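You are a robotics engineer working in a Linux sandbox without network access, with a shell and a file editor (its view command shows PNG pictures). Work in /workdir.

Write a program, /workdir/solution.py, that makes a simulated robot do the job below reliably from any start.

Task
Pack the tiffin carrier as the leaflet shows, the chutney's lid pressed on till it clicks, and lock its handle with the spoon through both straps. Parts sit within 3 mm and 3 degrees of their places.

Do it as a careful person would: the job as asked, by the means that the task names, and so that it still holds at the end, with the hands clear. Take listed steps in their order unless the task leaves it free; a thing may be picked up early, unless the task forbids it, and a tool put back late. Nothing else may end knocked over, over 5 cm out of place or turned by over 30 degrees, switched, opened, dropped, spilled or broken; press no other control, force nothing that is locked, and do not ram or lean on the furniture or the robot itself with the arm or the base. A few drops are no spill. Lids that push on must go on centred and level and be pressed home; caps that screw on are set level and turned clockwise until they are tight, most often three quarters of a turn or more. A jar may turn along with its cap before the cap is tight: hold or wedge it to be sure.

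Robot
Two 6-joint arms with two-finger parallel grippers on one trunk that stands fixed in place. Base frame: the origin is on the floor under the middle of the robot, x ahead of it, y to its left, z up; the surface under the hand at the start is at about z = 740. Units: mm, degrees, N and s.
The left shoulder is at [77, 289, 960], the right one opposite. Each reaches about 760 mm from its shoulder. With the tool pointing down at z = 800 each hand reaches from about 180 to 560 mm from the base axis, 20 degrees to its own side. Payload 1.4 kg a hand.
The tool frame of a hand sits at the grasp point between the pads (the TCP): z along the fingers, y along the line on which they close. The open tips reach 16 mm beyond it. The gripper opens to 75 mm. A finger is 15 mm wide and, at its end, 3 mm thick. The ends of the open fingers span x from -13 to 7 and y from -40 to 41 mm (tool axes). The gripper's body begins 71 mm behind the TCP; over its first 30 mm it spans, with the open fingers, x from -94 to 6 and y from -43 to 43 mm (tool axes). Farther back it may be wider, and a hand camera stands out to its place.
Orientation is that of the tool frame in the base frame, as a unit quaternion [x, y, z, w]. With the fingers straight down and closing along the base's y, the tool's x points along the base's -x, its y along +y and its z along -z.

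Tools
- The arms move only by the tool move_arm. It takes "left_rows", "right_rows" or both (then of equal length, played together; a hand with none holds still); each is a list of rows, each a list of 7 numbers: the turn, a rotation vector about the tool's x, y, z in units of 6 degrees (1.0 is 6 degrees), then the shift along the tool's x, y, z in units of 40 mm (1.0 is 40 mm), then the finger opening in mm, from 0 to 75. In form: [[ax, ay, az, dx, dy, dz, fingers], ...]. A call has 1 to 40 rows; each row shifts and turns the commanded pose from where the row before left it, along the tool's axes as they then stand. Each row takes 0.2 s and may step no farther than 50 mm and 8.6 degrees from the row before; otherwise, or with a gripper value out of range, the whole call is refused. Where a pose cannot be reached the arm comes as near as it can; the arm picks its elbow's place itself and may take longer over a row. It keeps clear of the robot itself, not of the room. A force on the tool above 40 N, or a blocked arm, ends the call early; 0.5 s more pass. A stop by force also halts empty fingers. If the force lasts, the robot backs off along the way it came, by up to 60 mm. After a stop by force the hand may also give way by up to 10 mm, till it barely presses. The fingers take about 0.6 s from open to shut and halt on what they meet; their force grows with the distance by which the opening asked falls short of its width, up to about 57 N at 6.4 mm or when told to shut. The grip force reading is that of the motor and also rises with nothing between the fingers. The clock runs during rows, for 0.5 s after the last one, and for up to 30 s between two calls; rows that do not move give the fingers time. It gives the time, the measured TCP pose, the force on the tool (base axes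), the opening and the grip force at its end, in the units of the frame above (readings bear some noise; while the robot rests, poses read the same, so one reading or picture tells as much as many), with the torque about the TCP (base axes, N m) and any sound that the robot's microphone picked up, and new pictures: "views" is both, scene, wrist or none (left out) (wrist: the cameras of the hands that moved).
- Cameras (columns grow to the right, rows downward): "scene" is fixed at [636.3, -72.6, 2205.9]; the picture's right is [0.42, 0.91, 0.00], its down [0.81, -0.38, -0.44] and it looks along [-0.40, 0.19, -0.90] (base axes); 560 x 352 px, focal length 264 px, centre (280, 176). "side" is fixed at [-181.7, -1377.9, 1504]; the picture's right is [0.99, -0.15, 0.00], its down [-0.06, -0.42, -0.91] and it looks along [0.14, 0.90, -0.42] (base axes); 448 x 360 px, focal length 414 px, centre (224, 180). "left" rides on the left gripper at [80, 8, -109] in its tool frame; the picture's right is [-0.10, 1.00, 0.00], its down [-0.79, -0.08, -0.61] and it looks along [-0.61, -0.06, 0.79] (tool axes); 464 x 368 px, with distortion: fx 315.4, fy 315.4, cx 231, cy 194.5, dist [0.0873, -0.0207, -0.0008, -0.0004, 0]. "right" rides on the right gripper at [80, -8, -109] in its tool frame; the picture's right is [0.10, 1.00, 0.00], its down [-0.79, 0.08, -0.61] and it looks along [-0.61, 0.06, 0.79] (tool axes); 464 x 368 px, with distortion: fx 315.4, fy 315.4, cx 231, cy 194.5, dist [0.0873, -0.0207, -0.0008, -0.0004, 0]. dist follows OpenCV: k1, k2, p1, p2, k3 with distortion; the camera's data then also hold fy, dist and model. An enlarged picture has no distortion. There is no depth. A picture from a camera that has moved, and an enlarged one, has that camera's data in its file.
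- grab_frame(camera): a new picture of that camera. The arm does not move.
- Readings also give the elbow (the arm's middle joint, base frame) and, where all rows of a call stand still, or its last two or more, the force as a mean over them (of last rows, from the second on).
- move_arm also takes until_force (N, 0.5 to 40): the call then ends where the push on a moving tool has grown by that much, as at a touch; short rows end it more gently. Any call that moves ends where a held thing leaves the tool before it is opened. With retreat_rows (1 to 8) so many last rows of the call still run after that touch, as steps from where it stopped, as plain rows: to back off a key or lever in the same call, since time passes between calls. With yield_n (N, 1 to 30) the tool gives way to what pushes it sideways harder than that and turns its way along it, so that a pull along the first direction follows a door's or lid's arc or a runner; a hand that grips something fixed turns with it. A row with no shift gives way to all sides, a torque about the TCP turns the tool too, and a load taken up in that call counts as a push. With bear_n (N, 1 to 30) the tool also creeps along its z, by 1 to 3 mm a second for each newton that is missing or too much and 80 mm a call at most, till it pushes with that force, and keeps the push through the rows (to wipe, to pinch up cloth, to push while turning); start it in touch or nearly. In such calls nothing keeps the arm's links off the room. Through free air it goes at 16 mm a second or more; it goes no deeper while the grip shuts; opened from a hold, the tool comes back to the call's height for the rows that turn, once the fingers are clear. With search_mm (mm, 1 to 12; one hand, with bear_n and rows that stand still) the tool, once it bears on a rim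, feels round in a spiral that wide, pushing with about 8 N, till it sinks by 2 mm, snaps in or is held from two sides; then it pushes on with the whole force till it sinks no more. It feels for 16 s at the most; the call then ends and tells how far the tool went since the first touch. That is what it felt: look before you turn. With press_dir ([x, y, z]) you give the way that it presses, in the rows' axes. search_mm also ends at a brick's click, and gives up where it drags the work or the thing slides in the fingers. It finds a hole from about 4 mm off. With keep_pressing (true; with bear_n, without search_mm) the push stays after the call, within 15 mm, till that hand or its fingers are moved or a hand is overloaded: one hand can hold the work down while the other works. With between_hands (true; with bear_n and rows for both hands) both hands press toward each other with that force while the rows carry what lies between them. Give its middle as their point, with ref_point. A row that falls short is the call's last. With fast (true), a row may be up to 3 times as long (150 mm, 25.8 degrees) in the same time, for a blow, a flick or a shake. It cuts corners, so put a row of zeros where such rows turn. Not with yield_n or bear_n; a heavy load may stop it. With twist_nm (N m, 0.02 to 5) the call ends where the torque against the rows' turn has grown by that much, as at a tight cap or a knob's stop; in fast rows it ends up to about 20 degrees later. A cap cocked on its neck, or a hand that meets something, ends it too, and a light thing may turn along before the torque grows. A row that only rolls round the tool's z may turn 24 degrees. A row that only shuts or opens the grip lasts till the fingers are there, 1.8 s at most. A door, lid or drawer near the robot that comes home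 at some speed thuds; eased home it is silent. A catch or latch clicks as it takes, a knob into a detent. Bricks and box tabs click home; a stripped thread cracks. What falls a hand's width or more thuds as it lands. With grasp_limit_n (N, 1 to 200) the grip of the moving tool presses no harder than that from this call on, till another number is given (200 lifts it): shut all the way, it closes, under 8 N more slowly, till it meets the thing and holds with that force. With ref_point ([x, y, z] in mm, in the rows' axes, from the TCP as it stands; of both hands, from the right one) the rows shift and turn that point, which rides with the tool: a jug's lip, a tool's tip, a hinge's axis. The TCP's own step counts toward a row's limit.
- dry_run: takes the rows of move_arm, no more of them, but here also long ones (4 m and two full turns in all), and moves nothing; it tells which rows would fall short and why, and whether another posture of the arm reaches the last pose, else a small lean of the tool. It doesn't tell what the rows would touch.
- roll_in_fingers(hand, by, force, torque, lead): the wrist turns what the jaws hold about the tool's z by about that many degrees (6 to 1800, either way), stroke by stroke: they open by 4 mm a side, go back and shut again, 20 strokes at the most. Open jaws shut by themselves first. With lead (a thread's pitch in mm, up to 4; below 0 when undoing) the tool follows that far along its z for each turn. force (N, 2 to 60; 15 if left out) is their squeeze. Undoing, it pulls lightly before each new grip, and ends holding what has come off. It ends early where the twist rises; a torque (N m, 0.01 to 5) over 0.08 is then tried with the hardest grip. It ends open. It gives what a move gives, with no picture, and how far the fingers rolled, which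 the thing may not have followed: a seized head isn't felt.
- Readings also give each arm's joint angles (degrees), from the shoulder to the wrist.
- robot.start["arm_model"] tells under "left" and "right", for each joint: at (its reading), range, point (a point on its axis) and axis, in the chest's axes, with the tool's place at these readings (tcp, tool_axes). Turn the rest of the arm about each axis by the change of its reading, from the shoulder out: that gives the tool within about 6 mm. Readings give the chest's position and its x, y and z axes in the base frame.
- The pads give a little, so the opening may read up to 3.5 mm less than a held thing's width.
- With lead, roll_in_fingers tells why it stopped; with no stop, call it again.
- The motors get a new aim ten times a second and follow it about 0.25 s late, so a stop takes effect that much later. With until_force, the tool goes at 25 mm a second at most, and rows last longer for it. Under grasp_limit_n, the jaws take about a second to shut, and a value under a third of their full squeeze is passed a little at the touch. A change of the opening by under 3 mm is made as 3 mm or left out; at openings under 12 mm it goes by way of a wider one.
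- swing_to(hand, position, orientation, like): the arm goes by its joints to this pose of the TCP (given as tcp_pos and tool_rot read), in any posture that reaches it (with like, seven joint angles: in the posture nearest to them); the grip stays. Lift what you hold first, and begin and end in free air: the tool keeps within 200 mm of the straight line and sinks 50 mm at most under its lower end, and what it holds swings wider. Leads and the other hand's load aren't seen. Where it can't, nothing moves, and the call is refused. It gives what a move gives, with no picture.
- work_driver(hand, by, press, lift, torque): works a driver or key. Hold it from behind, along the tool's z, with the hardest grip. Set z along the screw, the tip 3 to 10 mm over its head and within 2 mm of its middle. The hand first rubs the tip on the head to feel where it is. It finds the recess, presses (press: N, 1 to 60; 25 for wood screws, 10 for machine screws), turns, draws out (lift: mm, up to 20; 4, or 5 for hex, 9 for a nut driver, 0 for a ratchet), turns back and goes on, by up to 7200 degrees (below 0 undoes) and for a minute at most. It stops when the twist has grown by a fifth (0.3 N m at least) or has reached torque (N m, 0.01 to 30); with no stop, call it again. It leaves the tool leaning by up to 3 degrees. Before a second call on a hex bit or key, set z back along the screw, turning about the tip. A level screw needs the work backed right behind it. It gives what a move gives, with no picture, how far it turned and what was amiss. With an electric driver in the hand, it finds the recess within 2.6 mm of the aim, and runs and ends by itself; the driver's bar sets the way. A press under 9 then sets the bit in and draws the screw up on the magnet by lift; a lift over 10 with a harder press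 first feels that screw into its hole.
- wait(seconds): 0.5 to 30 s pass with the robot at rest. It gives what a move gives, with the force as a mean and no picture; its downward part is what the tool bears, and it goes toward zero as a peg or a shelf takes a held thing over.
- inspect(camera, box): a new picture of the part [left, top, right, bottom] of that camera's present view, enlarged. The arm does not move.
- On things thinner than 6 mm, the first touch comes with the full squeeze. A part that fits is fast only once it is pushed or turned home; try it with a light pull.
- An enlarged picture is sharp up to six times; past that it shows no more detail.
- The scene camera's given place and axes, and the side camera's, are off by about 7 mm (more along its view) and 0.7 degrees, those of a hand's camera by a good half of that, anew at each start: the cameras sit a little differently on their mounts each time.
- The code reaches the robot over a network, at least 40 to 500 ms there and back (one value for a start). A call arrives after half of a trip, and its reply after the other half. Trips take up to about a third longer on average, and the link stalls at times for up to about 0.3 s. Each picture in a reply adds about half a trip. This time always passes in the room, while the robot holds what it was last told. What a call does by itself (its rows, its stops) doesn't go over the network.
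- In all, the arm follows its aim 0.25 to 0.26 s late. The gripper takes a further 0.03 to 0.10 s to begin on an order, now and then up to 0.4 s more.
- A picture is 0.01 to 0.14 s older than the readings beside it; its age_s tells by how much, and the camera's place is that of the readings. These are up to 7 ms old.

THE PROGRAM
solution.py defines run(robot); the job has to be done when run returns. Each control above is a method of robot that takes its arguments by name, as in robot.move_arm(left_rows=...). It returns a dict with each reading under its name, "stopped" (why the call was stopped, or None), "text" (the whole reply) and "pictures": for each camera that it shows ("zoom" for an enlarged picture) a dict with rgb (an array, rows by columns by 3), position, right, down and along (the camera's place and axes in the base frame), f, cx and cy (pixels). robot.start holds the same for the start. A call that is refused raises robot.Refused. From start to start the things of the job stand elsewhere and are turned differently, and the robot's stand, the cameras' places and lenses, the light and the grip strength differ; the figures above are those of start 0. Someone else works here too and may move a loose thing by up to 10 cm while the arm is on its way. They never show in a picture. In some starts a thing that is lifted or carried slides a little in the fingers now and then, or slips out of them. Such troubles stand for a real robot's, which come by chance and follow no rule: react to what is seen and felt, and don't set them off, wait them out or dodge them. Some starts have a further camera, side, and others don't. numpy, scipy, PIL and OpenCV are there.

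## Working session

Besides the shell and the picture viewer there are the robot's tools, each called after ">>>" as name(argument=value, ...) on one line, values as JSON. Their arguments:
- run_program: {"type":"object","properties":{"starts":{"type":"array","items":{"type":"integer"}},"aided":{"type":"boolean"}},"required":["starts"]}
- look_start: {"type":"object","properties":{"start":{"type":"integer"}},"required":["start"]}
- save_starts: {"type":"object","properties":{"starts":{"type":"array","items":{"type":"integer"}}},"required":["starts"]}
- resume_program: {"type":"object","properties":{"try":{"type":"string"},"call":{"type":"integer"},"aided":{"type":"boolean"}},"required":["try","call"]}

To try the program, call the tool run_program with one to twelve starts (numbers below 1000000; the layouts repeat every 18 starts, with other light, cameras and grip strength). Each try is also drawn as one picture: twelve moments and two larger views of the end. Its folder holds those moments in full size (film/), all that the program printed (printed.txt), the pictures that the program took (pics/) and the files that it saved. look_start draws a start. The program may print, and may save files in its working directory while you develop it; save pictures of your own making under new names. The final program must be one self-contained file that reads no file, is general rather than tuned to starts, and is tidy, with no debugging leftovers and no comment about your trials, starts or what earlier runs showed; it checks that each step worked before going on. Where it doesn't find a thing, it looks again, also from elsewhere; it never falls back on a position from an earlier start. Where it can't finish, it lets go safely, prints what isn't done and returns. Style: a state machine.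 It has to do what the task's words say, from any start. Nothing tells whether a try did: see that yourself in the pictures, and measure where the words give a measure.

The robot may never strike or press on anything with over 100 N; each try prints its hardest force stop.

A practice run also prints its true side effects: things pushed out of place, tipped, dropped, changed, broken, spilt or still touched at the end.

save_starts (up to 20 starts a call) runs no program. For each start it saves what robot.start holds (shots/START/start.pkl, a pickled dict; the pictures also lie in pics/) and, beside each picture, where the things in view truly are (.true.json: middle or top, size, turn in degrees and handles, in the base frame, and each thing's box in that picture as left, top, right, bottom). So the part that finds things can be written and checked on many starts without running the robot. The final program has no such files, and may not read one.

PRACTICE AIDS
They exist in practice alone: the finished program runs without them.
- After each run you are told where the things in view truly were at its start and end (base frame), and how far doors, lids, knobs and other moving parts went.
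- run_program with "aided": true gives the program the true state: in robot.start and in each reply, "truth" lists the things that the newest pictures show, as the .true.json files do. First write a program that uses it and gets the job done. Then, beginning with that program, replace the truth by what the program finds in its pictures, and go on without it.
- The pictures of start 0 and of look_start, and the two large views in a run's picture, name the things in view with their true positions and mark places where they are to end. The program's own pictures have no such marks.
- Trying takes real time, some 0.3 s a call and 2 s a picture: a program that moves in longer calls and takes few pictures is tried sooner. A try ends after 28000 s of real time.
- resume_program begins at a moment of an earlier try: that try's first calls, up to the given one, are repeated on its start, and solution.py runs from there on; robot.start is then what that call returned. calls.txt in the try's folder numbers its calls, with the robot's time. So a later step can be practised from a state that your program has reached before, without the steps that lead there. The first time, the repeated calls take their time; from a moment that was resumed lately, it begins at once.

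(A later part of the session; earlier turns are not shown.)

>>> run_program(starts=[71,75,76,78,79,81,82,83,84,85,86,88])

```text
start 71: the program crashed; ended at 2013 s after 862 calls; force stops 0; side effects: tf paddu3 broken; picture: runs/051_start71/film.png
truly, at the start (base frame, mm): carrier frame middle [422.0, 87.0, 824.0], turned -94.0 degrees; tiffin tin middle [266.0, 261.0, 763.0], turned 91.0 degrees; tiffin tin middle [291.0, 405.0, 763.0], turned 91.0 degrees; tiffin tin middle [449.0, 458.0, 763.0], turned 94.0 degrees; shallow tiffin lid middle [461.0, 271.0, 748.0], turned 83.0 degrees; fried paddu dumpling middle [287.0, -29.0, 757.0], turned -131.0 degrees; fried paddu dumpling middle [276.0, -133.0, 757.0], turned -50.0 degrees; fried paddu dumpling middle [273.0, -212.0, 757.0], turned -13.0 degrees; fried paddu dumpling middle [414.0, -281.0, 754.0], turned 71.0 degrees; small idli middle [361.0, -92.0, 754.0], turned 110.0 degrees; small idli middle [488.0, -266.0, 753.0], turned -63.0 degrees; small idli middle [458.0, -36.0, 754.0], turned -90.0 degrees; boondi laddu middle [436.0, -138.0, 759.0], turned 172.0 degrees; boondi laddu middle [642.0, -189.0, 755.0], turned 147.0 degrees; chutney cup middle [559.0, 86.0, 754.0], turned -67.0 degrees; carrier handle middle [581.0, 433.0, 763.0], turned -102.0 degrees
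truly, at the end (base frame, mm): carrier frame middle [422.0, 87.0, 824.0], turned -94.0 degrees; tiffin tin middle [424.0, 88.0, 851.0], turned -40.0 degrees; tiffin tin middle [423.0, 88.0, 767.0], turned -102.0 degrees; tiffin tin middle [423.0, 88.0, 809.0], turned 51.0 degrees; shallow tiffin lid middle [461.0, 271.0, 748.0], turned 83.0 degrees; fried paddu dumpling middle [400.0, 66.0, 761.0], turned -115.0 degrees; fried paddu dumpling middle [402.0, 112.0, 761.0], turned 36.0 degrees; fried paddu dumpling middle [443.0, 62.0, 761.0], turned 12.0 degrees; fried paddu dumpling middle [447.0, 109.0, 761.0], turned 80.0 degrees; small idli middle [408.0, 62.0, 800.0], turned -59.0 degrees; small idli middle [410.0, 113.0, 800.0], turned -140.0 degrees; small idli middle [454.0, 84.0, 800.0], turned -163.0 degrees; boondi laddu middle [397.0, 64.0, 847.0], turned 87.0 degrees; boondi laddu middle [401.0, 114.0, 847.0], turned -106.0 degrees; chutney cup middle [440.0, 85.0, 846.0], turned -1.0 degrees; carrier handle middle [581.0, 433.0, 763.0], turned -102.0 degrees
Traceback (most recent call last):
  File "solution.py", line 2430, in run
    try: _run(Spy(robot))
         ~~~~^^^^^^^^^^^^
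  File "solution.py", line 2389, in run
    state=p.step(state)
  File "solution.py", line 1902, in step
    return state()
  File "solution.py", line 2255, in search
    room, (shape, last), levels = self.room, self.missing[-1], [self.target()[2, 3]]
                                                                ~~~~~~~~~~~^^
  File "solution.py", line 1839, in target
    return self.place(self.number)
           ~~~~~~~~~~^^^^^^^^^^^^^
  File "solution.py", line 1832, in place
    frame, base = self.room.frame.pose, self.base(number)
                                        ~~~~~~~~~^^^^^^^^
  File "solution.py", line 1828, in base
    return [thing for thing in earlier if thing.shape is LEAFLET[number].base][-1]
           ~~~~~~~~~~~~~~~~~~~~~~~~~~~~~~~~~~~~~~~~~~~~~~~~~~~~~~~~~~~~~~~~~~~^^^^
IndexError: list index out of range

start 75: the program ran to its end; ended at 2338 s after 1063 calls; force stops 0; side effects: none; picture: runs/051_start75/film.png
truly, at the start (base frame, mm): carrier frame middle [479.0, -61.0, 824.0], turned -101.0 degrees; tiffin tin middle [347.0, 101.0, 763.0], turned 86.0 degrees; tiffin tin middle [327.0, 259.0, 763.0], turned 80.0 degrees; tiffin tin middle [497.0, 311.0, 763.0], turned 102.0 degrees; shallow tiffin lid middle [502.0, 133.0, 748.0], turned 83.0 degrees; fried paddu dumpling middle [377.0, -216.0, 757.0], turned -18.0 degrees; fried paddu dumpling middle [376.0, -307.0, 757.0], turned -94.0 degrees; fried paddu dumpling middle [314.0, -379.0, 757.0], turned -13.0 degrees; fried paddu dumpling middle [394.0, -446.0, 753.0], turned 131.0 degrees; small idli middle [361.0, -111.0, 750.0], turned 1.0 degrees; small idli middle [394.0, -382.0, 754.0], turned 98.0 degrees; small idli middle [515.0, -196.0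, 754.0], turned 161.0 degrees; boondi laddu middle [593.0, -414.0, 755.0], turned -156.0 degrees; boondi laddu middle [516.0, -405.0, 759.0], turned 54.0 degrees; chutney cup middle [321.0, -33.0, 754.0], turned -24.0 degrees; carrier handle middle [662.0, 200.0, 763.0], turned -86.0 degrees
truly, at the end (base frame, mm): carrier frame middle [479.0, -60.0, 824.0], turned -101.0 degrees; tiffin tin middle [480.0, -61.0, 767.0], turned 73.0 degrees; tiffin tin middle [480.0, -61.0, 809.0], turned -39.0 degrees; tiffin tin middle [480.0, -61.0, 851.0], turned 53.0 degrees; shallow tiffin lid middle [479.0, -61.0, 879.0], turned 80.0 degrees; fried paddu dumpling middle [455.0, -78.0, 761.0], turned -15.0 degrees; fried paddu dumpling middle [497.0, -87.0, 761.0], turned -21.0 degrees; fried paddu dumpling middle [463.0, -33.0, 761.0], turned -3.0 degrees; fried paddu dumpling middle [505.0, -43.0, 761.0], turned -164.0 degrees; small idli middle [470.0, -33.0, 800.0], turned -169.0 degrees; small idli middle [461.0, -83.0, 800.0], turned 93.0 degrees; small idli middle [507.0, -67.0, 800.0], turned 140.0 degrees; boondi laddu middle [461.0, -32.0, 847.0], turned -36.0 degrees; boondi laddu middle [452.0, -80.0, 847.0], turned 14.0 degrees; chutney cup middle [498.0, -65.0, 846.0], turned -75.0 degrees; carrier handle middle [480.0, -60.0, 911.0], turned -101.0 degrees

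start 76: the program ran to its end; ended at 2808 s after 1185 calls; force stops 0; side effects: none; picture: runs/051_start76/film.png
truly, at the start (base frame, mm): carrier frame middle [466.0, 66.0, 824.0], turned -92.0 degrees; tiffin tin middle [352.0, 227.0, 763.0], turned 95.0 degrees; tiffin tin middle [341.0, 396.0, 763.0], turned 100.0 degrees; tiffin tin middle [509.0, 407.0, 763.0], turned 79.0 degrees; shallow tiffin lid middle [522.0, 228.0, 748.0], turned 96.0 degrees; fried paddu dumpling middle [340.0, -53.0, 755.0], turned -58.0 degrees; fried paddu dumpling middle [508.0, -263.0, 757.0], turned 59.0 degrees; fried paddu dumpling middle [328.0, -300.0, 757.0], turned -14.0 degrees; fried paddu dumpling middle [412.0, -64.0, 757.0], turned 44.0 degrees; small idli middle [423.0, -252.0, 754.0], turned 85.0 degrees; small idli middle [401.0, -320.0, 754.0], turned -83.0 degrees; small idli middle [487.0, -110.0, 754.0], turned 138.0 degrees; boondi laddu middle [489.0, -190.0, 759.0], turned 175.0 degrees; boondi laddu middle [598.0, -299.0, 755.0], turned 101.0 degrees; chutney cup middle [637.0, 7.0, 754.0], turned 81.0 degrees; carrier handle middle [646.0, 256.0, 763.0], turned 83.0 degrees
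truly, at the end (base frame, mm): carrier frame middle [466.0, 67.0, 824.0], turned -92.0 degrees; tiffin tin middle [465.0, 67.0, 809.0], turned -11.0 degrees; tiffin tin middle [465.0, 67.0, 767.0], turned -51.0 degrees; tiffin tin middle [466.0, 67.0, 851.0], turned 71.0 degrees; shallow tiffin lid middle [465.0, 67.0, 879.0], turned 115.0 degrees; fried paddu dumpling middle [442.0, 45.0, 761.0], turned 125.0 degrees; fried paddu dumpling middle [488.0, 89.0, 761.0], turned 123.0 degrees; fried paddu dumpling middle [487.0, 43.0, 761.0], turned -21.0 degrees; fried paddu dumpling middle [445.0, 90.0, 761.0], turned 122.0 degrees; small idli middle [452.0, 93.0, 800.0], turned 100.0 degrees; small idli middle [449.0, 40.0, 800.0], turned 179.0 degrees; small idli middle [496.0, 67.0, 800.0], turned 178.0 degrees; boondi laddu middle [441.0, 44.0, 847.0], turned 108.0 degrees; boondi laddu middle [442.0, 92.0, 847.0], turned -150.0 degrees; chutney cup middle [483.0, 66.0, 846.0], turned 50.0 degrees; carrier handle middle [466.0, 66.0, 911.0], turned 88.0 degrees

start 78: the program ran to its end; ended at 2860 s after 1198 calls; force stops 0; side effects: none; picture: runs/051_start78/film.png
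truly, at the start (base frame, mm): carrier frame middle [457.0, 52.0, 824.0], turned 109.0 degrees; tiffin tin middle [252.0, 209.0, 763.0], turned 102.0 degrees; tiffin tin middle [303.0, 388.0, 763.0], turned 78.0 degrees; tiffin tin middle [466.0, 432.0, 763.0], turned 100.0 degrees; shallow tiffin lid middle [406.0, 214.0, 748.0], turned 89.0 degrees; fried paddu dumpling middle [221.0, -131.0, 757.0], turned -81.0 degrees; fried paddu dumpling middle [252.0, -347.0, 755.0], turned 117.0 degrees; fried paddu dumpling middle [372.0, -116.0, 757.0], turned 73.0 degrees; fried paddu dumpling middle [289.0, -93.0, 757.0], turned -44.0 degrees; small idli middle [307.0, -204.0, 754.0], turned 67.0 degrees; small idli middle [314.0, -284.0, 754.0], turned 104.0 degrees; small idli middle [557.0, -281.0, 750.0], turned 3.0 degrees; boondi laddu middle [387.0, -198.0, 759.0], turned 178.0 degrees; boondi laddu middle [232.0, -265.0, 759.0], turned 147.0 degrees; chutney cup middle [217.0, 88.0, 754.0], turned 63.0 degrees; carrier handle middle [521.0, 232.0, 763.0], turned -79.0 degrees
truly, at the end (base frame, mm): carrier frame middle [457.0, 52.0, 824.0], turned 109.0 degrees; tiffin tin middle [457.0, 51.0, 809.0], turned -23.0 degrees; tiffin tin middle [458.0, 52.0, 767.0], turned -86.0 degrees; tiffin tin middle [457.0, 52.0, 851.0], turned 60.0 degrees; shallow tiffin lid middle [457.0, 51.0, 879.0], turned -163.0 degrees; fried paddu dumpling middle [487.0, 39.0, 761.0], turned 61.0 degrees; fried paddu dumpling middle [445.0, 23.0, 761.0], turned 73.0 degrees; fried paddu dumpling middle [429.0, 66.0, 761.0], turned -65.0 degrees; small idli middle [452.0, 22.0, 800.0], turned 71.0 degrees; small idli middle [435.0, 69.0, 800.0], turned -131.0 degrees; small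 idli middle [485.0, 63.0, 800.0], turned 21.0 degrees; boondi laddu middle [428.0, 66.0, 847.0], turned -97.0 degrees; boondi laddu middle [442.0, 20.0, 847.0], turned -7.0 degrees; carrier handle middle [458.0, 53.0, 911.0], turned -71.0 degrees; long locking spoon middle [463.0, 39.0, 890.0], turned -70.0 degrees; green chutney lid middle [473.0, 59.0, 857.0], turned 154.0 degrees

start 79: the program ran to its end; ended at 2285 s after 1042 calls; force stops 0; side effects: none; picture: runs/051_start79/film.png
truly, at the start (base frame, mm): carrier frame middle [485.0, 157.0, 824.0], turned -169.0 degrees; tiffin tin middle [235.0, 307.0, 763.0], turned 105.0 degrees; tiffin tin middle [262.0, 477.0, 763.0], turned -1.0 degrees; tiffin tin middle [436.0, 560.0, 763.0], turned 2.0 degrees; shallow tiffin lid middle [401.0, 344.0, 748.0], turned 88.0 degrees; fried paddu dumpling middle [230.0, 0.0, 757.0], turned -88.0 degrees; fried paddu dumpling middle [313.0, 43.0, 757.0], turned -19.0 degrees; fried paddu dumpling middle [235.0, -97.0, 757.0], turned 109.0 degrees; fried paddu dumpling middle [329.0, -88.0, 757.0], turned -63.0 degrees; small idli middle [405.0, -163.0, 754.0], turned 141.0 degrees; small idli middle [493.0, -205.0, 750.0], turned 167.0 degrees; small idli middle [411.0, 9.0, 754.0], turned 172.0 degrees; boondi laddu middle [386.0, -88.0, 759.0], turned 171.0 degrees; boondi laddu middle [593.0, -182.0, 755.0], turned -121.0 degrees; chutney cup middle [238.0, 192.0, 754.0], turned 90.0 degrees; carrier handle middle [562.0, 389.0, 763.0], turned 96.0 degrees
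truly, at the end (base frame, mm): carrier frame middle [485.0, 157.0, 824.0], turned -169.0 degrees; tiffin tin middle [485.0, 157.0, 809.0], turned -151.0 degrees; tiffin tin middle [484.0, 156.0, 767.0], turned 7.0 degrees; tiffin tin middle [486.0, 157.0, 851.0], turned -113.0 degrees; shallow tiffin lid middle [486.0, 158.0, 878.0], turned 127.0 degrees; fried paddu dumpling middle [503.0, 182.0, 761.0], turned -3.0 degrees; small idli middle [491.0, 129.0, 800.0], turned 112.0 degrees; small idli middle [507.0, 177.0, 800.0], turned -132.0 degrees; small idli middle [458.0, 167.0, 800.0], turned -56.0 degrees; boondi laddu middle [458.0, 176.0, 847.0], turned 82.0 degrees; boondi laddu middle [504.0, 185.0, 847.0], turned 85.0 degrees; carrier handle middle [485.0, 156.0, 910.0], turned 11.0 degrees; long locking spoon middle [470.0, 154.0, 890.0], turned -169.0 degrees

start 81: the program ran to its end; ended at 2524 s after 1068 calls; force stops 0; side effects: none; picture: runs/051_start81/film.png
truly, at the start (base frame, mm): carrier frame middle [498.0, -5.0, 824.0], turned 88.0 degrees; tiffin tin middle [286.0, 159.0, 763.0], turned 90.0 degrees; tiffin tin middle [271.0, 311.0, 763.0], turned 88.0 degrees; tiffin tin middle [443.0, 345.0, 763.0], turned 65.0 degrees; shallow tiffin lid middle [454.0, 155.0, 748.0], turned 83.0 degrees; fried paddu dumpling middle [475.0, -270.0, 757.0], turned 145.0 degrees; fried paddu dumpling middle [360.0, -336.0, 757.0], turned -145.0 degrees; fried paddu dumpling middle [282.0, -377.0, 755.0], turned 160.0 degrees; fried paddu dumpling middle [337.0, -115.0, 757.0], turned -172.0 degrees; small idli middle [351.0, -239.0, 754.0], turned 60.0 degrees; small idli middle [653.0, -350.0, 750.0], turned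 77.0 degrees; small idli middle [365.0, -24.0, 750.0], turned 62.0 degrees; boondi laddu middle [632.0, -282.0, 755.0], turned 87.0 degrees; boondi laddu middle [427.0, -366.0, 759.0], turned 78.0 degrees; chutney cup middle [274.0, 55.0, 754.0], turned -175.0 degrees; carrier handle middle [563.0, 220.0, 763.0], turned -90.0 degrees
truly, at the end (base frame, mm): carrier frame middle [498.0, -5.0, 824.0], turned 88.0 degrees; tiffin tin middle [498.0, -5.0, 767.0], turned 21.0 degrees; tiffin tin middle [499.0, -7.0, 851.0], turned -52.0 degrees; tiffin tin middle [498.0, -6.0, 809.0], turned 25.0 degrees; shallow tiffin lid middle [498.0, -7.0, 878.0], turned 93.0 degrees; fried paddu dumpling middle [521.0, 17.0, 761.0], turned -151.0 degrees; fried paddu dumpling middle [478.0, 18.0, 761.0], turned -105.0 degrees; fried paddu dumpling middle [519.0, -30.0, 761.0], turned 118.0 degrees; fried paddu dumpling middle [475.0, -29.0, 761.0], turned 140.0 degrees; small idli middle [482.0, -32.0, 800.0], turned -167.0 degrees; small idli middle [528.0, -7.0, 800.0], turned 76.0 degrees; small idli middle [484.0, 19.0, 800.0], turned 121.0 degrees; boondi laddu middle [477.0, 20.0, 847.0], turned 154.0 degrees; boondi laddu middle [474.0, -29.0, 847.0], turned 86.0 degrees; chutney cup middle [516.0, -7.0, 846.0], turned 114.0 degrees; carrier handle middle [498.0, -5.0, 910.0], turned -93.0 degrees

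start 82: the program ran to its end; ended at 2762 s after 1115 calls; force stops 0; side effects: none; picture: runs/051_start82/film.png
truly, at the start (base frame, mm): carrier frame middle [432.0, 100.0, 824.0], turned -87.0 degrees; tiffin tin middle [270.0, 282.0, 763.0], turned 92.0 degrees; tiffin tin middle [287.0, 429.0, 763.0], turned 89.0 degrees; tiffin tin middle [494.0, 515.0, 763.0], turned 99.0 degrees; shallow tiffin lid middle [452.0, 291.0, 748.0], turned 103.0 degrees; fried paddu dumpling middle [292.0, -62.0, 757.0], turned -86.0 degrees; fried paddu dumpling middle [365.0, -18.0, 757.0], turned 37.0 degrees; fried paddu dumpling middle [565.0, -267.0, 753.0], turned -147.0 degrees; fried paddu dumpling middle [544.0, 57.0, 753.0], turned 11.0 degrees; small idli middle [546.0, 150.0, 750.0], turned -103.0 degrees; small idli middle [373.0, -110.0, 754.0], turned -28.0 degrees; small idli middle [294.0, -222.0, 754.0], turned 28.0 degrees; boondi laddu middle [451.0, -144.0, 759.0], turned 173.0 degrees; boondi laddu middle [687.0, -187.0, 755.0], turned -174.0 degrees; chutney cup middle [254.0, 137.0, 754.0], turned 90.0 degrees; carrier handle middle [580.0, 343.0, 763.0], turned -72.0 degrees
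truly, at the end (base frame, mm): carrier frame middle [432.0, 100.0, 824.0], turned -87.0 degrees; tiffin tin middle [431.0, 99.0, 809.0], turned -76.0 degrees; tiffin tin middle [431.0, 100.0, 767.0], turned -87.0 degrees; tiffin tin middle [431.0, 99.0, 851.0], turned 92.0 degrees; shallow tiffin lid middle [431.0, 99.0, 879.0], turned 47.0 degrees; fried paddu dumpling middle [411.0, 75.0, 761.0], turned 110.0 degrees; fried paddu dumpling middle [457.0, 78.0, 761.0], turned 164.0 degrees; fried paddu dumpling middle [454.0, 124.0, 761.0], turned 64.0 degrees; small idli middle [419.0, 74.0, 800.0], turned -155.0 degrees; small idli middle [416.0, 123.0, 800.0], turned -131.0 degrees; boondi laddu middle [406.0, 122.0, 847.0], turned -64.0 degrees; boondi laddu middle [408.0, 73.0, 847.0], turned 53.0 degrees; chutney cup middle [449.0, 99.0, 846.0], turned -157.0 degrees; carrier handle middle [433.0, 100.0, 911.0], turned -87.0 degrees; long locking spoon middle [433.0, 84.0, 890.0], turned -87.0 degrees; green chutney lid middle [449.0, 99.0, 857.0], turned -161.0 degrees

start 83: the program ran to its end; ended at 4080 s after 1716 calls; force stops 0; side effects: none; picture: runs/051_start83/film.png
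truly, at the start (base frame, mm): carrier frame middle [500.0, 10.0, 824.0], turned -108.0 degrees; tiffin tin middle [339.0, 142.0, 763.0], turned 89.0 degrees; tiffin tin middle [355.0, 292.0, 763.0], turned 80.0 degrees; tiffin tin middle [512.0, 355.0, 763.0], turned 83.0 degrees; shallow tiffin lid middle [550.0, 193.0, 748.0], turned 108.0 degrees; fried paddu dumpling middle [323.0, -156.0, 757.0], turned -84.0 degrees; fried paddu dumpling middle [323.0, -236.0, 757.0], turned -47.0 degrees; fried paddu dumpling middle [324.0, -316.0, 757.0], turned -10.0 degrees; fried paddu dumpling middle [504.0, -356.0, 757.0], turned -35.0 degrees; small idli middle [472.0, -132.0, 754.0], turned -61.0 degrees; small idli middle [417.0, -336.0, 754.0], turned -125.0 degrees; small idli middle [634.0, -354.0, 750.0], turned 63.0 degrees; boondi laddu middle [483.0, -235.0, 759.0], turned 175.0 degrees; boondi laddu middle [365.0, -67.0, 756.0], turned -62.0 degrees; chutney cup middle [294.0, 25.0, 754.0], turned 84.0 degrees; carrier handle middle [727.0, 256.0, 763.0], turned 6.0 degrees
truly, at the end (base frame, mm): carrier frame middle [498.0, 9.0, 824.0], turned -106.0 degrees; tiffin tin middle [500.0, 10.0, 809.0], turned -13.0 degrees; tiffin tin middle [499.0, 9.0, 767.0], turned -58.0 degrees; tiffin tin middle [501.0, 9.0, 851.0], turned 17.0 degrees; shallow tiffin lid middle [500.0, 9.0, 878.0], turned 32.0 degrees; fried paddu dumpling middle [473.0, -7.0, 761.0], turned -109.0 degrees; fried paddu dumpling middle [483.0, 37.0, 761.0], turned 131.0 degrees; fried paddu dumpling middle [514.0, -19.0, 761.0], turned -164.0 degrees; fried paddu dumpling middle [526.0, 26.0, 761.0], turned -82.0 degrees; small idli middle [479.0, -12.0, 800.0], turned -147.0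 degrees; small idli middle [493.0, 39.0, 800.0], turned -35.0 degrees; small idli middle [530.0, 2.0, 800.0], turned 58.0 degrees; boondi laddu middle [482.0, 39.0, 847.0], turned -66.0 degrees; boondi laddu middle [467.0, -8.0, 848.0], turned 54.0 degrees; chutney cup middle [517.0, 5.0, 846.0], turned 149.0 degrees; carrier handle middle [498.0, 9.0, 910.0], turned 74.0 degrees

start 84: the program ran to its end; ended at 2434 s after 928 calls; force stops 0; side effects: none; picture: runs/051_start84/film.png
truly, at the start (base frame, mm): carrier frame middle [490.0, 10.0, 824.0], turned -77.0 degrees; tiffin tin middle [360.0, 174.0, 763.0], turned 84.0 degrees; tiffin tin middle [340.0, 334.0, 763.0], turned 94.0 degrees; tiffin tin middle [540.0, 418.0, 763.0], turned -31.0 degrees; shallow tiffin lid middle [556.0, 171.0, 748.0], turned -81.0 degrees; fried paddu dumpling middle [352.0, -145.0, 757.0], turned -96.0 degrees; fried paddu dumpling middle [508.0, -128.0, 757.0], turned -81.0 degrees; fried paddu dumpling middle [366.0, -222.0, 757.0], turned -103.0 degrees; fried paddu dumpling middle [430.0, -161.0, 757.0], turned 15.0 degrees; small idli middle [514.0, -396.0, 753.0], turned 135.0 degrees; small idli middle [431.0, -288.0, 754.0], turned -6.0 degrees; small idli middle [501.0, -233.0, 754.0], turned -83.0 degrees; boondi laddu middle [667.0, -255.0, 755.0], turned 119.0 degrees; boondi laddu middle [723.0, -325.0, 755.0], turned 136.0 degrees; chutney cup middle [355.0, 50.0, 754.0], turned 86.0 degrees; carrier handle middle [666.0, 33.0, 763.0], turned 86.0 degrees
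truly, at the end (base frame, mm): carrier frame middle [490.0, 10.0, 824.0], turned -77.0 degrees; tiffin tin middle [490.0, 10.0, 767.0], turned 15.0 degrees; tiffin tin middle [340.0, 334.0, 763.0], turned 94.0 degrees; tiffin tin middle [540.0, 418.0, 763.0], turned -31.0 degrees; shallow tiffin lid middle [556.0, 171.0, 748.0], turned -81.0 degrees; fried paddu dumpling middle [352.0, -145.0, 757.0], turned -96.0 degrees; fried paddu dumpling middle [508.0, -128.0, 757.0], turned -81.0 degrees; fried paddu dumpling middle [366.0, -222.0, 757.0], turned -103.0 degrees; fried paddu dumpling middle [430.0, -161.0, 757.0], turned 15.0 degrees; small idli middle [514.0, -396.0, 753.0], turned 135.0 degrees; small idli middle [431.0, -288.0, 754.0], turned -6.0 degrees; small idli middle [501.0, -233.0, 754.0], turned -83.0 degrees; boondi laddu middle [667.0, -255.0, 755.0], turned 119.0 degrees; boondi laddu middle [723.0, -325.0, 755.0], turned 136.0 degrees; chutney cup middle [355.0, 50.0, 754.0], turned 86.0 degrees; carrier handle middle [666.0, 33.0, 763.0], turned 86.0 degrees

start 85: the program ran to its end; ended at 2304 s after 936 calls; force stops 0; side effects: none; picture: runs/051_start85/film.png
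truly, at the start (base frame, mm): carrier frame middle [446.0, 111.0, 824.0], turned -111.0 degrees; tiffin tin middle [271.0, 255.0, 763.0], turned 91.0 degrees; tiffin tin middle [276.0, 402.0, 763.0], turned 95.0 degrees; tiffin tin middle [444.0, 423.0, 763.0], turned 97.0 degrees; shallow tiffin lid middle [437.0, 273.0, 748.0], turned 87.0 degrees; fried paddu dumpling middle [296.0, -102.0, 757.0], turned 91.0 degrees; fried paddu dumpling middle [297.0, -179.0, 757.0], turned -119.0 degrees; fried paddu dumpling middle [314.0, -256.0, 757.0], turned -91.0 degrees; fried paddu dumpling middle [380.0, -23.0, 757.0], turned -146.0 degrees; small idli middle [575.0, -272.0, 750.0], turned 57.0 degrees; small idli middle [390.0, -251.0, 754.0], turned 56.0 degrees; small idli middle [584.0, 183.0, 750.0], turned 91.0 degrees; boondi laddu middle [451.0, -149.0, 759.0], turned 174.0 degrees; boondi laddu middle [476.0, -297.0, 755.0], turned -179.0 degrees; chutney cup middle [297.0, 154.0, 754.0], turned 80.0 degrees; carrier handle middle [638.0, 393.0, 763.0], turned 60.0 degrees
truly, at the end (base frame, mm): carrier frame middle [449.0, 109.0, 824.0], turned -109.0 degrees; tiffin tin middle [451.0, 108.0, 809.0], turned -88.0 degrees; tiffin tin middle [450.0, 108.0, 767.0], turned -87.0 degrees; tiffin tin middle [452.0, 107.0, 851.0], turned -10.0 degrees; shallow tiffin lid middle [437.0, 273.0, 748.0], turned 87.0 degrees; fried paddu dumpling middle [422.0, 94.0, 761.0], turned 58.0 degrees; fried paddu dumpling middle [464.0, 79.0, 761.0], turned -118.0 degrees; fried paddu dumpling middle [481.0, 124.0, 761.0], turned 2.0 degrees; fried paddu dumpling middle [438.0, 138.0, 761.0], turned -95.0 degrees; small idli middle [479.0, 98.0, 800.0], turned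 -86.0 degrees; small idli middle [445.0, 137.0, 800.0], turned -21.0 degrees; small idli middle [428.0, 89.0, 800.0], turned 8.0 degrees; boondi laddu middle [436.0, 136.0, 847.0], turned -75.0 degrees; boondi laddu middle [423.0, 91.0, 847.0], turned -170.0 degrees; chutney cup middle [470.0, 102.0, 846.0], turned 173.0 degrees; carrier handle middle [638.0, 393.0, 763.0], turned 60.0 degrees

start 86: the program ran to its end; ended at 2609 s after 1166 calls; force stops 0; side effects: none; picture: runs/051_start86/film.png
truly, at the start (base frame, mm): carrier frame middle [413.0, 13.0, 824.0], turned -29.0 degrees; tiffin tin middle [298.0, 207.0, 763.0], turned 102.0 degrees; tiffin tin middle [352.0, 429.0, 763.0], turned -118.0 degrees; tiffin tin middle [637.0, 369.0, 763.0], turned 122.0 degrees; shallow tiffin lid middle [465.0, 207.0, 748.0], turned -15.0 degrees; fried paddu dumpling middle [296.0, -115.0, 757.0], turned -87.0 degrees; fried paddu dumpling middle [383.0, -311.0, 757.0], turned -175.0 degrees; fried paddu dumpling middle [307.0, -298.0, 757.0], turned -82.0 degrees; fried paddu dumpling middle [376.0, -118.0, 757.0], turned 24.0 degrees; small idli middle [372.0, -198.0, 754.0], turned 61.0 degrees; small idli middle [566.0, -302.0, 750.0], turned 26.0 degrees; small idli middle [456.0, -121.0, 754.0], turned 135.0 degrees; boondi laddu middle [452.0, -201.0, 759.0], turned 172.0 degrees; boondi laddu middle [442.0, -328.0, 759.0], turned 75.0 degrees; chutney cup middle [261.0, 71.0, 754.0], turned 86.0 degrees; carrier handle middle [607.0, 94.0, 763.0], turned 93.0 degrees
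truly, at the end (base frame, mm): carrier frame middle [413.0, 13.0, 824.0], turned -29.0 degrees; tiffin tin middle [414.0, 12.0, 767.0], turned 147.0 degrees; tiffin tin middle [413.0, 13.0, 809.0], turned 129.0 degrees; tiffin tin middle [414.0, 12.0, 851.0], turned 72.0 degrees; shallow tiffin lid middle [414.0, 12.0, 878.0], turned -46.0 degrees; fried paddu dumpling middle [445.0, 22.0, 761.0], turned 66.0 degrees; fried paddu dumpling middle [384.0, 4.0, 761.0], turned -73.0 degrees; fried paddu dumpling middle [404.0, 44.0, 761.0], turned -65.0 degrees; fried paddu dumpling middle [424.0, -16.0, 761.0], turned -5.0 degrees; small idli middle [399.0, 38.0, 800.0], turned 72.0 degrees; small idli middle [444.0, 14.0, 800.0], turned 83.0 degrees; small idli middle [400.0, -12.0, 800.0], turned -94.0 degrees; boondi laddu middle [404.0, 45.0, 847.0], turned -51.0 degrees; boondi laddu middle [446.0, 22.0, 847.0], turned 42.0 degrees; chutney cup middle [405.0, -4.0, 846.0], turned -112.0 degrees; carrier handle middle [413.0, 13.0, 910.0], turned 151.0 degrees

start 88: the program ran to its end; ended at 2787 s after 1274 calls; force stops 0; side effects: none; picture: runs/051_start88/film.png
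truly, at the start (base frame, mm): carrier frame middle [487.0, 13.0, 824.0], turned -85.0 degrees; tiffin tin middle [320.0, 161.0, 763.0], turned 91.0 degrees; tiffin tin middle [373.0, 374.0, 763.0], turned 73.0 degrees; tiffin tin middle [566.0, 330.0, 763.0], turned -5.0 degrees; shallow tiffin lid middle [503.0, 175.0, 748.0], turned 87.0 degrees; fried paddu dumpling middle [458.0, -91.0, 754.0], turned -92.0 degrees; fried paddu dumpling middle [424.0, -237.0, 757.0], turned -115.0 degrees; fried paddu dumpling middle [513.0, -376.0, 755.0], turned 99.0 degrees; fried paddu dumpling middle [320.0, -315.0, 757.0], turned 31.0 degrees; small idli middle [334.0, -154.0, 754.0], turned 67.0 degrees; small idli middle [390.0, -369.0, 753.0], turned 48.0 degrees; small idli middle [528.0, -142.0, 754.0], turned -5.0 degrees; boondi laddu middle [483.0, -235.0, 759.0], turned 173.0 degrees; boondi laddu middle [683.0, -202.0, 755.0], turned -77.0 degrees; chutney cup middle [324.0, 50.0, 754.0], turned 12.0 degrees; carrier handle middle [637.0, 94.0, 763.0], turned -113.0 degrees
truly, at the end (base frame, mm): carrier frame middle [487.0, 12.0, 824.0], turned -85.0 degrees; tiffin tin middle [486.0, 11.0, 809.0], turned -14.0 degrees; tiffin tin middle [486.0, 12.0, 767.0], turned -53.0 degrees; tiffin tin middle [486.0, 11.0, 851.0], turned -49.0 degrees; shallow tiffin lid middle [487.0, 11.0, 878.0], turned -157.0 degrees; fried paddu dumpling middle [466.0, -14.0, 761.0], turned 157.0 degrees; fried paddu dumpling middle [464.0, 33.0, 761.0], turned 9.0 degrees; fried paddu dumpling middle [512.0, -7.0, 761.0], turned 83.0 degrees; fried paddu dumpling middle [507.0, 36.0, 761.0], turned -1.0 degrees; small idli middle [470.0, 35.0, 800.0], turned -23.0 degrees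; small idli middle [516.0, 14.0, 800.0], turned 5.0 degrees; small idli middle [475.0, -16.0, 800.0], turned -60.0 degrees; boondi laddu middle [461.0, 33.0, 847.0], turned -67.0 degrees; boondi laddu middle [464.0, -15.0, 847.0], turned -38.0 degrees; chutney cup middle [505.0, 13.0, 846.0], turned 81.0 degrees; carrier handle middle [488.0, 12.0, 910.0], turned -85.0 degrees
```

```bash
cd /workdir; for s in 71 75 76 78 79 81 82 83 84 85 86 88; do echo "== $s"; grep '!!' runs/051_start$s/trace.txt | grep -v "the held" | cut -c1-170; done
```

```text
== 71
563 !! OFF [1.7 0 -0.] t0.0 
663 !! OFF [0.8 4 -0.7] t0.2 
854 !! move_arm None ['heard: snap']
862 !! Setback: the chutney cup is not where it was
== 75
201 !! OFF [-0.7 1.8 -0.8] t0.0 [1]
656 !! OFF [-1.6 1.7 -0.8] t0.1 
848 !! move_arm None ['heard: snap']
1063 !! The carrier is packed and locked.
== 76
209 !! OFF [-2.5 -0.3 -0.6] t0.0 [1]
528 !! OFF [-2.4 0.8 -0.4] t0.0 [6]
596 !! OFF [1.9 -1.1 0.3] t0.0 [6]
990 !! move_arm None ['heard: snap']
1185 !! The carrier is packed and locked.
== 78
310 !! Setback: the paddu has slid in the fingers
345 !! Setback: the paddu has moved
512 !! OFF [1.6 -0.4 -0.2] t0.0 
601 !! OFF [-1 1.7 -0.6] t0.0 
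724 !! OFF [-0.7 1.6 -0.2] t0.3 
945 !! move_arm None ['heard: snap']
954 !! OFF [0 -2.5 -0.7] t0.4 
1191 !! Setback: the right arm cannot reach there
1198 !! The carrier is packed and locked.
== 79
248 !! Setback: the paddu is not where it was
477 !! OFF [-1.7 -0.1 -0.5] t0.0 [6]
861 !! move_arm None ['heard: snap']
1042 !! The carrier is packed and locked.
== 81
769 !! OFF [-1.2 -2 -0.1] t0.0 
835 !! move_arm None ['heard: snap']
843 !! OFF [0.3 -0.4 0.4] t1.3 [11]
867 !! OFF [-1.7 1.1 -1.] t0.0 
944 !! Setback: no hand can get a view
1068 !! The carrier is packed and locked.
== 82
202 !! OFF [-1.4 2.8 0.2] t0.0 
282 !! Setback: the paddu is not where it was
907 !! move_arm None ['heard: snap']
915 !! OFF [1.8 -0.7 -1.4] t1.0 
1115 !! The carrier is packed and locked.
== 83
449 !! Setback: the tin is held up
543 !! OFF [1.5 -0.6 -0.5] t0.0 [6]
779 !! OFF [1.3 1.8 -1.6] t0.3 
853 !! OFF [6.7 -3.2 0.4] t0.0 [11]
896 !! OFF [7 -1.7 0.] t0.0 [11]
908 !! Setback: the laddu is not where it was
933 !! Setback: the laddu is not where it was
1029 !! Setback: the laddu is not to be seen
1099 !! Setback: the laddu is not where it was
1185 !! Setback: the laddu is not where it was
1278 !! OFF [0.3 -1.7 0.2] t0.0 
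1337 !! move_arm None ['heard: snap']
1345 !! OFF [0.6 1.7 -1.1] t0.2 
1372 !! OFF [1.2 -0.9 -0.6] t1.7 
1444 !! OFF [-0.3 3.1 -0.5] t0.8 
1560 !! Setback: no hand can get a view
1716 !! Not done: laddu off its place
== 84
251 !! Setback: the tin is not to be seen
343 !! Setback: the tin is not to be seen
494 !! Setback: the tin is not to be seen
589 !! Setback: the tin is not to be seen
685 !! Setback: the tin is not to be seen
836 !! Setback: the tin is not to be seen
928 !! Setback: the tin is not to be seen
928 !! Not done: tin not packed, paddu not packed, paddu not packed, paddu not packed, paddu not packed, tin not packed, idli not packed, idli not packed, idli not packed
== 85
272 !! OFF [-1 1.6 -0.] t0.0 
378 !! OFF [-1.5 1.8 0.5] t0.0 
884 !! Setback: the chutney lid has slid in the fingers
890 !! Setback: the chutney lid is not where it was
895 !! Setback: the chutney lid is not where it was
900 !! Setback: the chutney lid is not where it was
917 !! Setback: the chutney lid is held up
922 !! Setback: the chutney lid is not where it was
926 !! Setback: the chutney lid is not where it was
930 !! Setback: the chutney lid is not where it was
936 !! Setback: the chutney lid has slid in the fingers
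== 86
175 !! Setback: the paddu is not where it was
305 !! OFF [0 -2 -0.3] t0.0 [1]
822 !! move_arm None ['heard: snap']
1010 !! Setback: the spoon has slid in the fingers
1166 !! The carrier is packed and locked.
== 88
290 !! OFF [-0.9 -2.4 -0.1] t0.0 
417 !! OFF [-3.3 1 -0.7] t0.0 
441 !! OFF [-1.6 1.1 -0.4] t0.0 
655 !! OFF [-3.1 2.9 -0.7] t0.0 
997 !! move_arm None ['heard: snap']
1007 !! OFF [0.9 2.1 -0.7] t0.9 
1274 !! The carrier is packed and locked.
```

```bash
cd /workdir && awk '$1>=828' runs/051_start71/trace.txt | cut -c1-190; grep -n "fingers\|MOVE\|NUDGE" runs/051_start71/trace.txt | awk -F: '{print $2}' | awk '$1<400' | cut -c1-100
```

```text
828 settle l [436.8 80.1 905.3] [0 -0.7 0.5 -0.1 -0.2 -0.] F [-1.9 2.5 -1.8]
829 fingers l (75,) 74.5 0.1
829 -- choose 179 442
829 -- check 179 442
833 F180 tin [176] [423.5 83.1 827.4] d [-0.5 -0.4 0.2 0 0 0.] sup 0.96 seen 0.71 [0.2 0.1 0.3 0 0 0.]
833 F181 tin [177] [423.5 83.3 828.] d [0 0.3 0.7 0 0 0.] sup 0.96 seen 0.63 [0.1 0.1 0.3 0 0 0.]
833 F182 chutney lid [176, 177] [439.7 80.6 852.3] d [-1 -0.4 1.8 0.8 0.3 -0.] sup 0.95 seen 1.48 [0.1 0.1 0.2 0.5 0.5 0.]
833 F183 laddu [176, 177] [400.6 108.8 832.] d [0 -0.5 0.2 0 0 0.] sup 1.00 seen 2.00 [0.1 0.1 0.2 0 0 0.]
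833 F184 laddu [176, 177] [397 59.8 832.] d [0 0 0.5 0 0 0.] sup 1.00 seen 1.83 [0.1 0.1 0.2 0 0 0.]
833 F185 chutney cup [176, 177] [439.5 80.4 832.3] d [-1.4 -1.5 1.3 -0.3 0.3 0.] sup 0.98 seen 0.28 [0.2 0.2 0.3 1.3 1.3 0.]
833 == PLACED [-0.3 0.2 0.5] t0.9 
833 -- choose 183 442
834 -- press 183 442
835 fingers l (0, 10) 53.9 0.1
838 F186 chutney lid [178] [439.7 82 850.8] d [0 1.4 -1.5 0 0 0.] sup 0.99 seen 0.65 [0.1 0.1 0.3 0 0 0.]
847 settle l [439.8 81.9 884.2] [0.7 -1.1 -0.2 -0.4 0 -0.1] F [2.8 -3 0.8]
849 bear -4.0 [-0.8 -1 -0.2] [0.1 0.1 0 0 -0.2 0.1] F [-1.1 1.3 3.1]
850 bear -7.0 [-1.6 -1.2 -0.9] [0.1 0.1 0.1 0 -0.4 -0.] F [-3 1.5 5.]
851 bear -10.0 [-1.9 -1 -1.9] [0.1 0.3 -0.1 0.2 -0.4 0.] F [-3.5 1.3 7.5]
852 bear -13.0 [-1.8 -1.4 -2.1] [0.1 0.3 0 0.1 -0.5 -0.] F [-0.6 -0.5 11.]
853 bear -16.0 [-1.8 -1.4 -3.2] [0.2 0.4 0 0 -0.5 0.] F [0.6 -1.5 15.7]
854 !! move_arm None ['heard: snap']
854 bear -19.0 [-2.6 -1.4 -4.7] [0.1 0.6 0.1 0 -0.7 -0.1] F [-2 0.2 17.5]
855 bear 0.0 [-1.4 -0.7 -0.8] [0 0.2 -0.3 0.5 -0.1 -0.2] F [-3.6 2.2 -1.3]
856 settle l [439.9 81.2 893.9] [0.8 0.7 0.6 0 0.1 0.] F [-2.1 1.6 -2.7]
857 settle l [439.8 80.5 909.7] [0.1 0.2 0.1 0 0.2 0.2] F [0.2 0.4 -1.8]
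858 fingers l (75,) 74.5 0.2
858 -- check 184 442
862 F187 tin [179] [423.1 83.7 827.9] d [-0.4 0.6 0.5 0 0 0.] sup 0.91 seen 0.67 [0.1 0.1 0.3 0 0 0.]
862 F188 tin [180] [423.8 83.3 826.7] d [0.7 -0.4 -1.2 0 0 0.] sup 1.00 seen 0.71 [0.2 0.1 0.3 0 0 0.]
862 F189 chutney lid [179, 180] [439.1 81.2 851.3] d [-0.2 -1.5 -0.1 -0.1 -0.1 -0.] sup 0.95 seen 1.48 [0.1 0.1 0.1 0.6 0.5 0.]
862 F190 laddu [179, 180] [400 109.3 832.1] d [-0.3 -0.1 -0.4 0 0 -0.] sup 0.99 seen 2.00 [0.1 0.1 0.2 0 0 0.]
862 F191 laddu [179, 180] [396.3 60.3 831.8] d [-0.3 -0.2 -0.7 0 0 -0.] sup 1.00 seen 1.53 [0.1 0.1 0.2 0 0 0.]
862 F192 chutney cup [179, 180] [437.3 79.7 835.4] d [-1.8 -1.3 2.5 -0.5 -1.1 0.] sup 0.44 seen 1.49 [0.2 0.2 0.3 0.7 0.7 0.]
862 F193 chutney cup [179, 180] [437.5 79.7 835.6] d [-1.6 -1.3 2.8 -0.4 -1.6 0.] sup 0.43 seen 1.49 [0.2 0.2 0.3 0.8 0.8 0.]
862 !! Setback: the chutney cup is not where it was
862 -- recover 188 442
862 -- choose 188 442
862 -- search 188 442
103 == MOVE 0 tin l 90,15,0 -104,15,0 m-0.2 
104 fingers l (24,) 24.1 0.1
114 fingers l (0, 200) 2.8 55.8
144 fingers l (13,) 12.9 0.0
152 fingers l (75,) 74.9 0.1
158 == MOVE 2 paddu l 10,-10,-5 26,-10,-5 m-3.2 
159 fingers l (51,) 50.8 0.1
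167 fingers l (np.float64(43.00000000000001),) 43.0 0.1
168 fingers l (0, 1) 36.0 1.4
192 fingers l (42,) 42.0 0.0
197 fingers l (75,) 74.9 0.0
202 == MOVE 1 paddu l -110,0,10 -24,0,10 m-4.0 
203 fingers l (51,) 51.1 0.1
214 fingers l (np.float64(43.00000000000001),) 43.0 0.1
215 fingers l (0, 1) 37.1 0.7
238 fingers l (42,) 42.3 0.2
242 fingers l (75,) 74.9 0.0
247 == MOVE 4 paddu l -60,25,-10 -34,25,-10 m-5.0 
248 fingers l (51,) 51.1 0.1
262 fingers l (np.float64(43.00000000000001),) 43.0 0.1
263 fingers l (0, 1) 37.1 1.2
287 fingers l (42,) 42.3 0.0
292 fingers l (75,) 74.9 0.1
297 == MOVE 3 paddu r 20,25,10 31,25,10 m-5.1 
298 fingers r (51,) 51.1 0.1
308 fingers r (np.float64(43.00000000000001),) 43.0 0.1
309 fingers r (0, 1) 31.8 8.9
339 fingers r (42,) 42.3 0.0
344 fingers r (75,) 74.9 0.1
350 == MOVE 5 tin l -60,10,0 -104,10,0 m-0.2 
351 fingers l (24,) 23.4 0.0
358 fingers l (0, 200) 2.1 56.3
386 fingers l (13,) 12.9 0.1
393 fingers l (75,) 74.9 0.1
```

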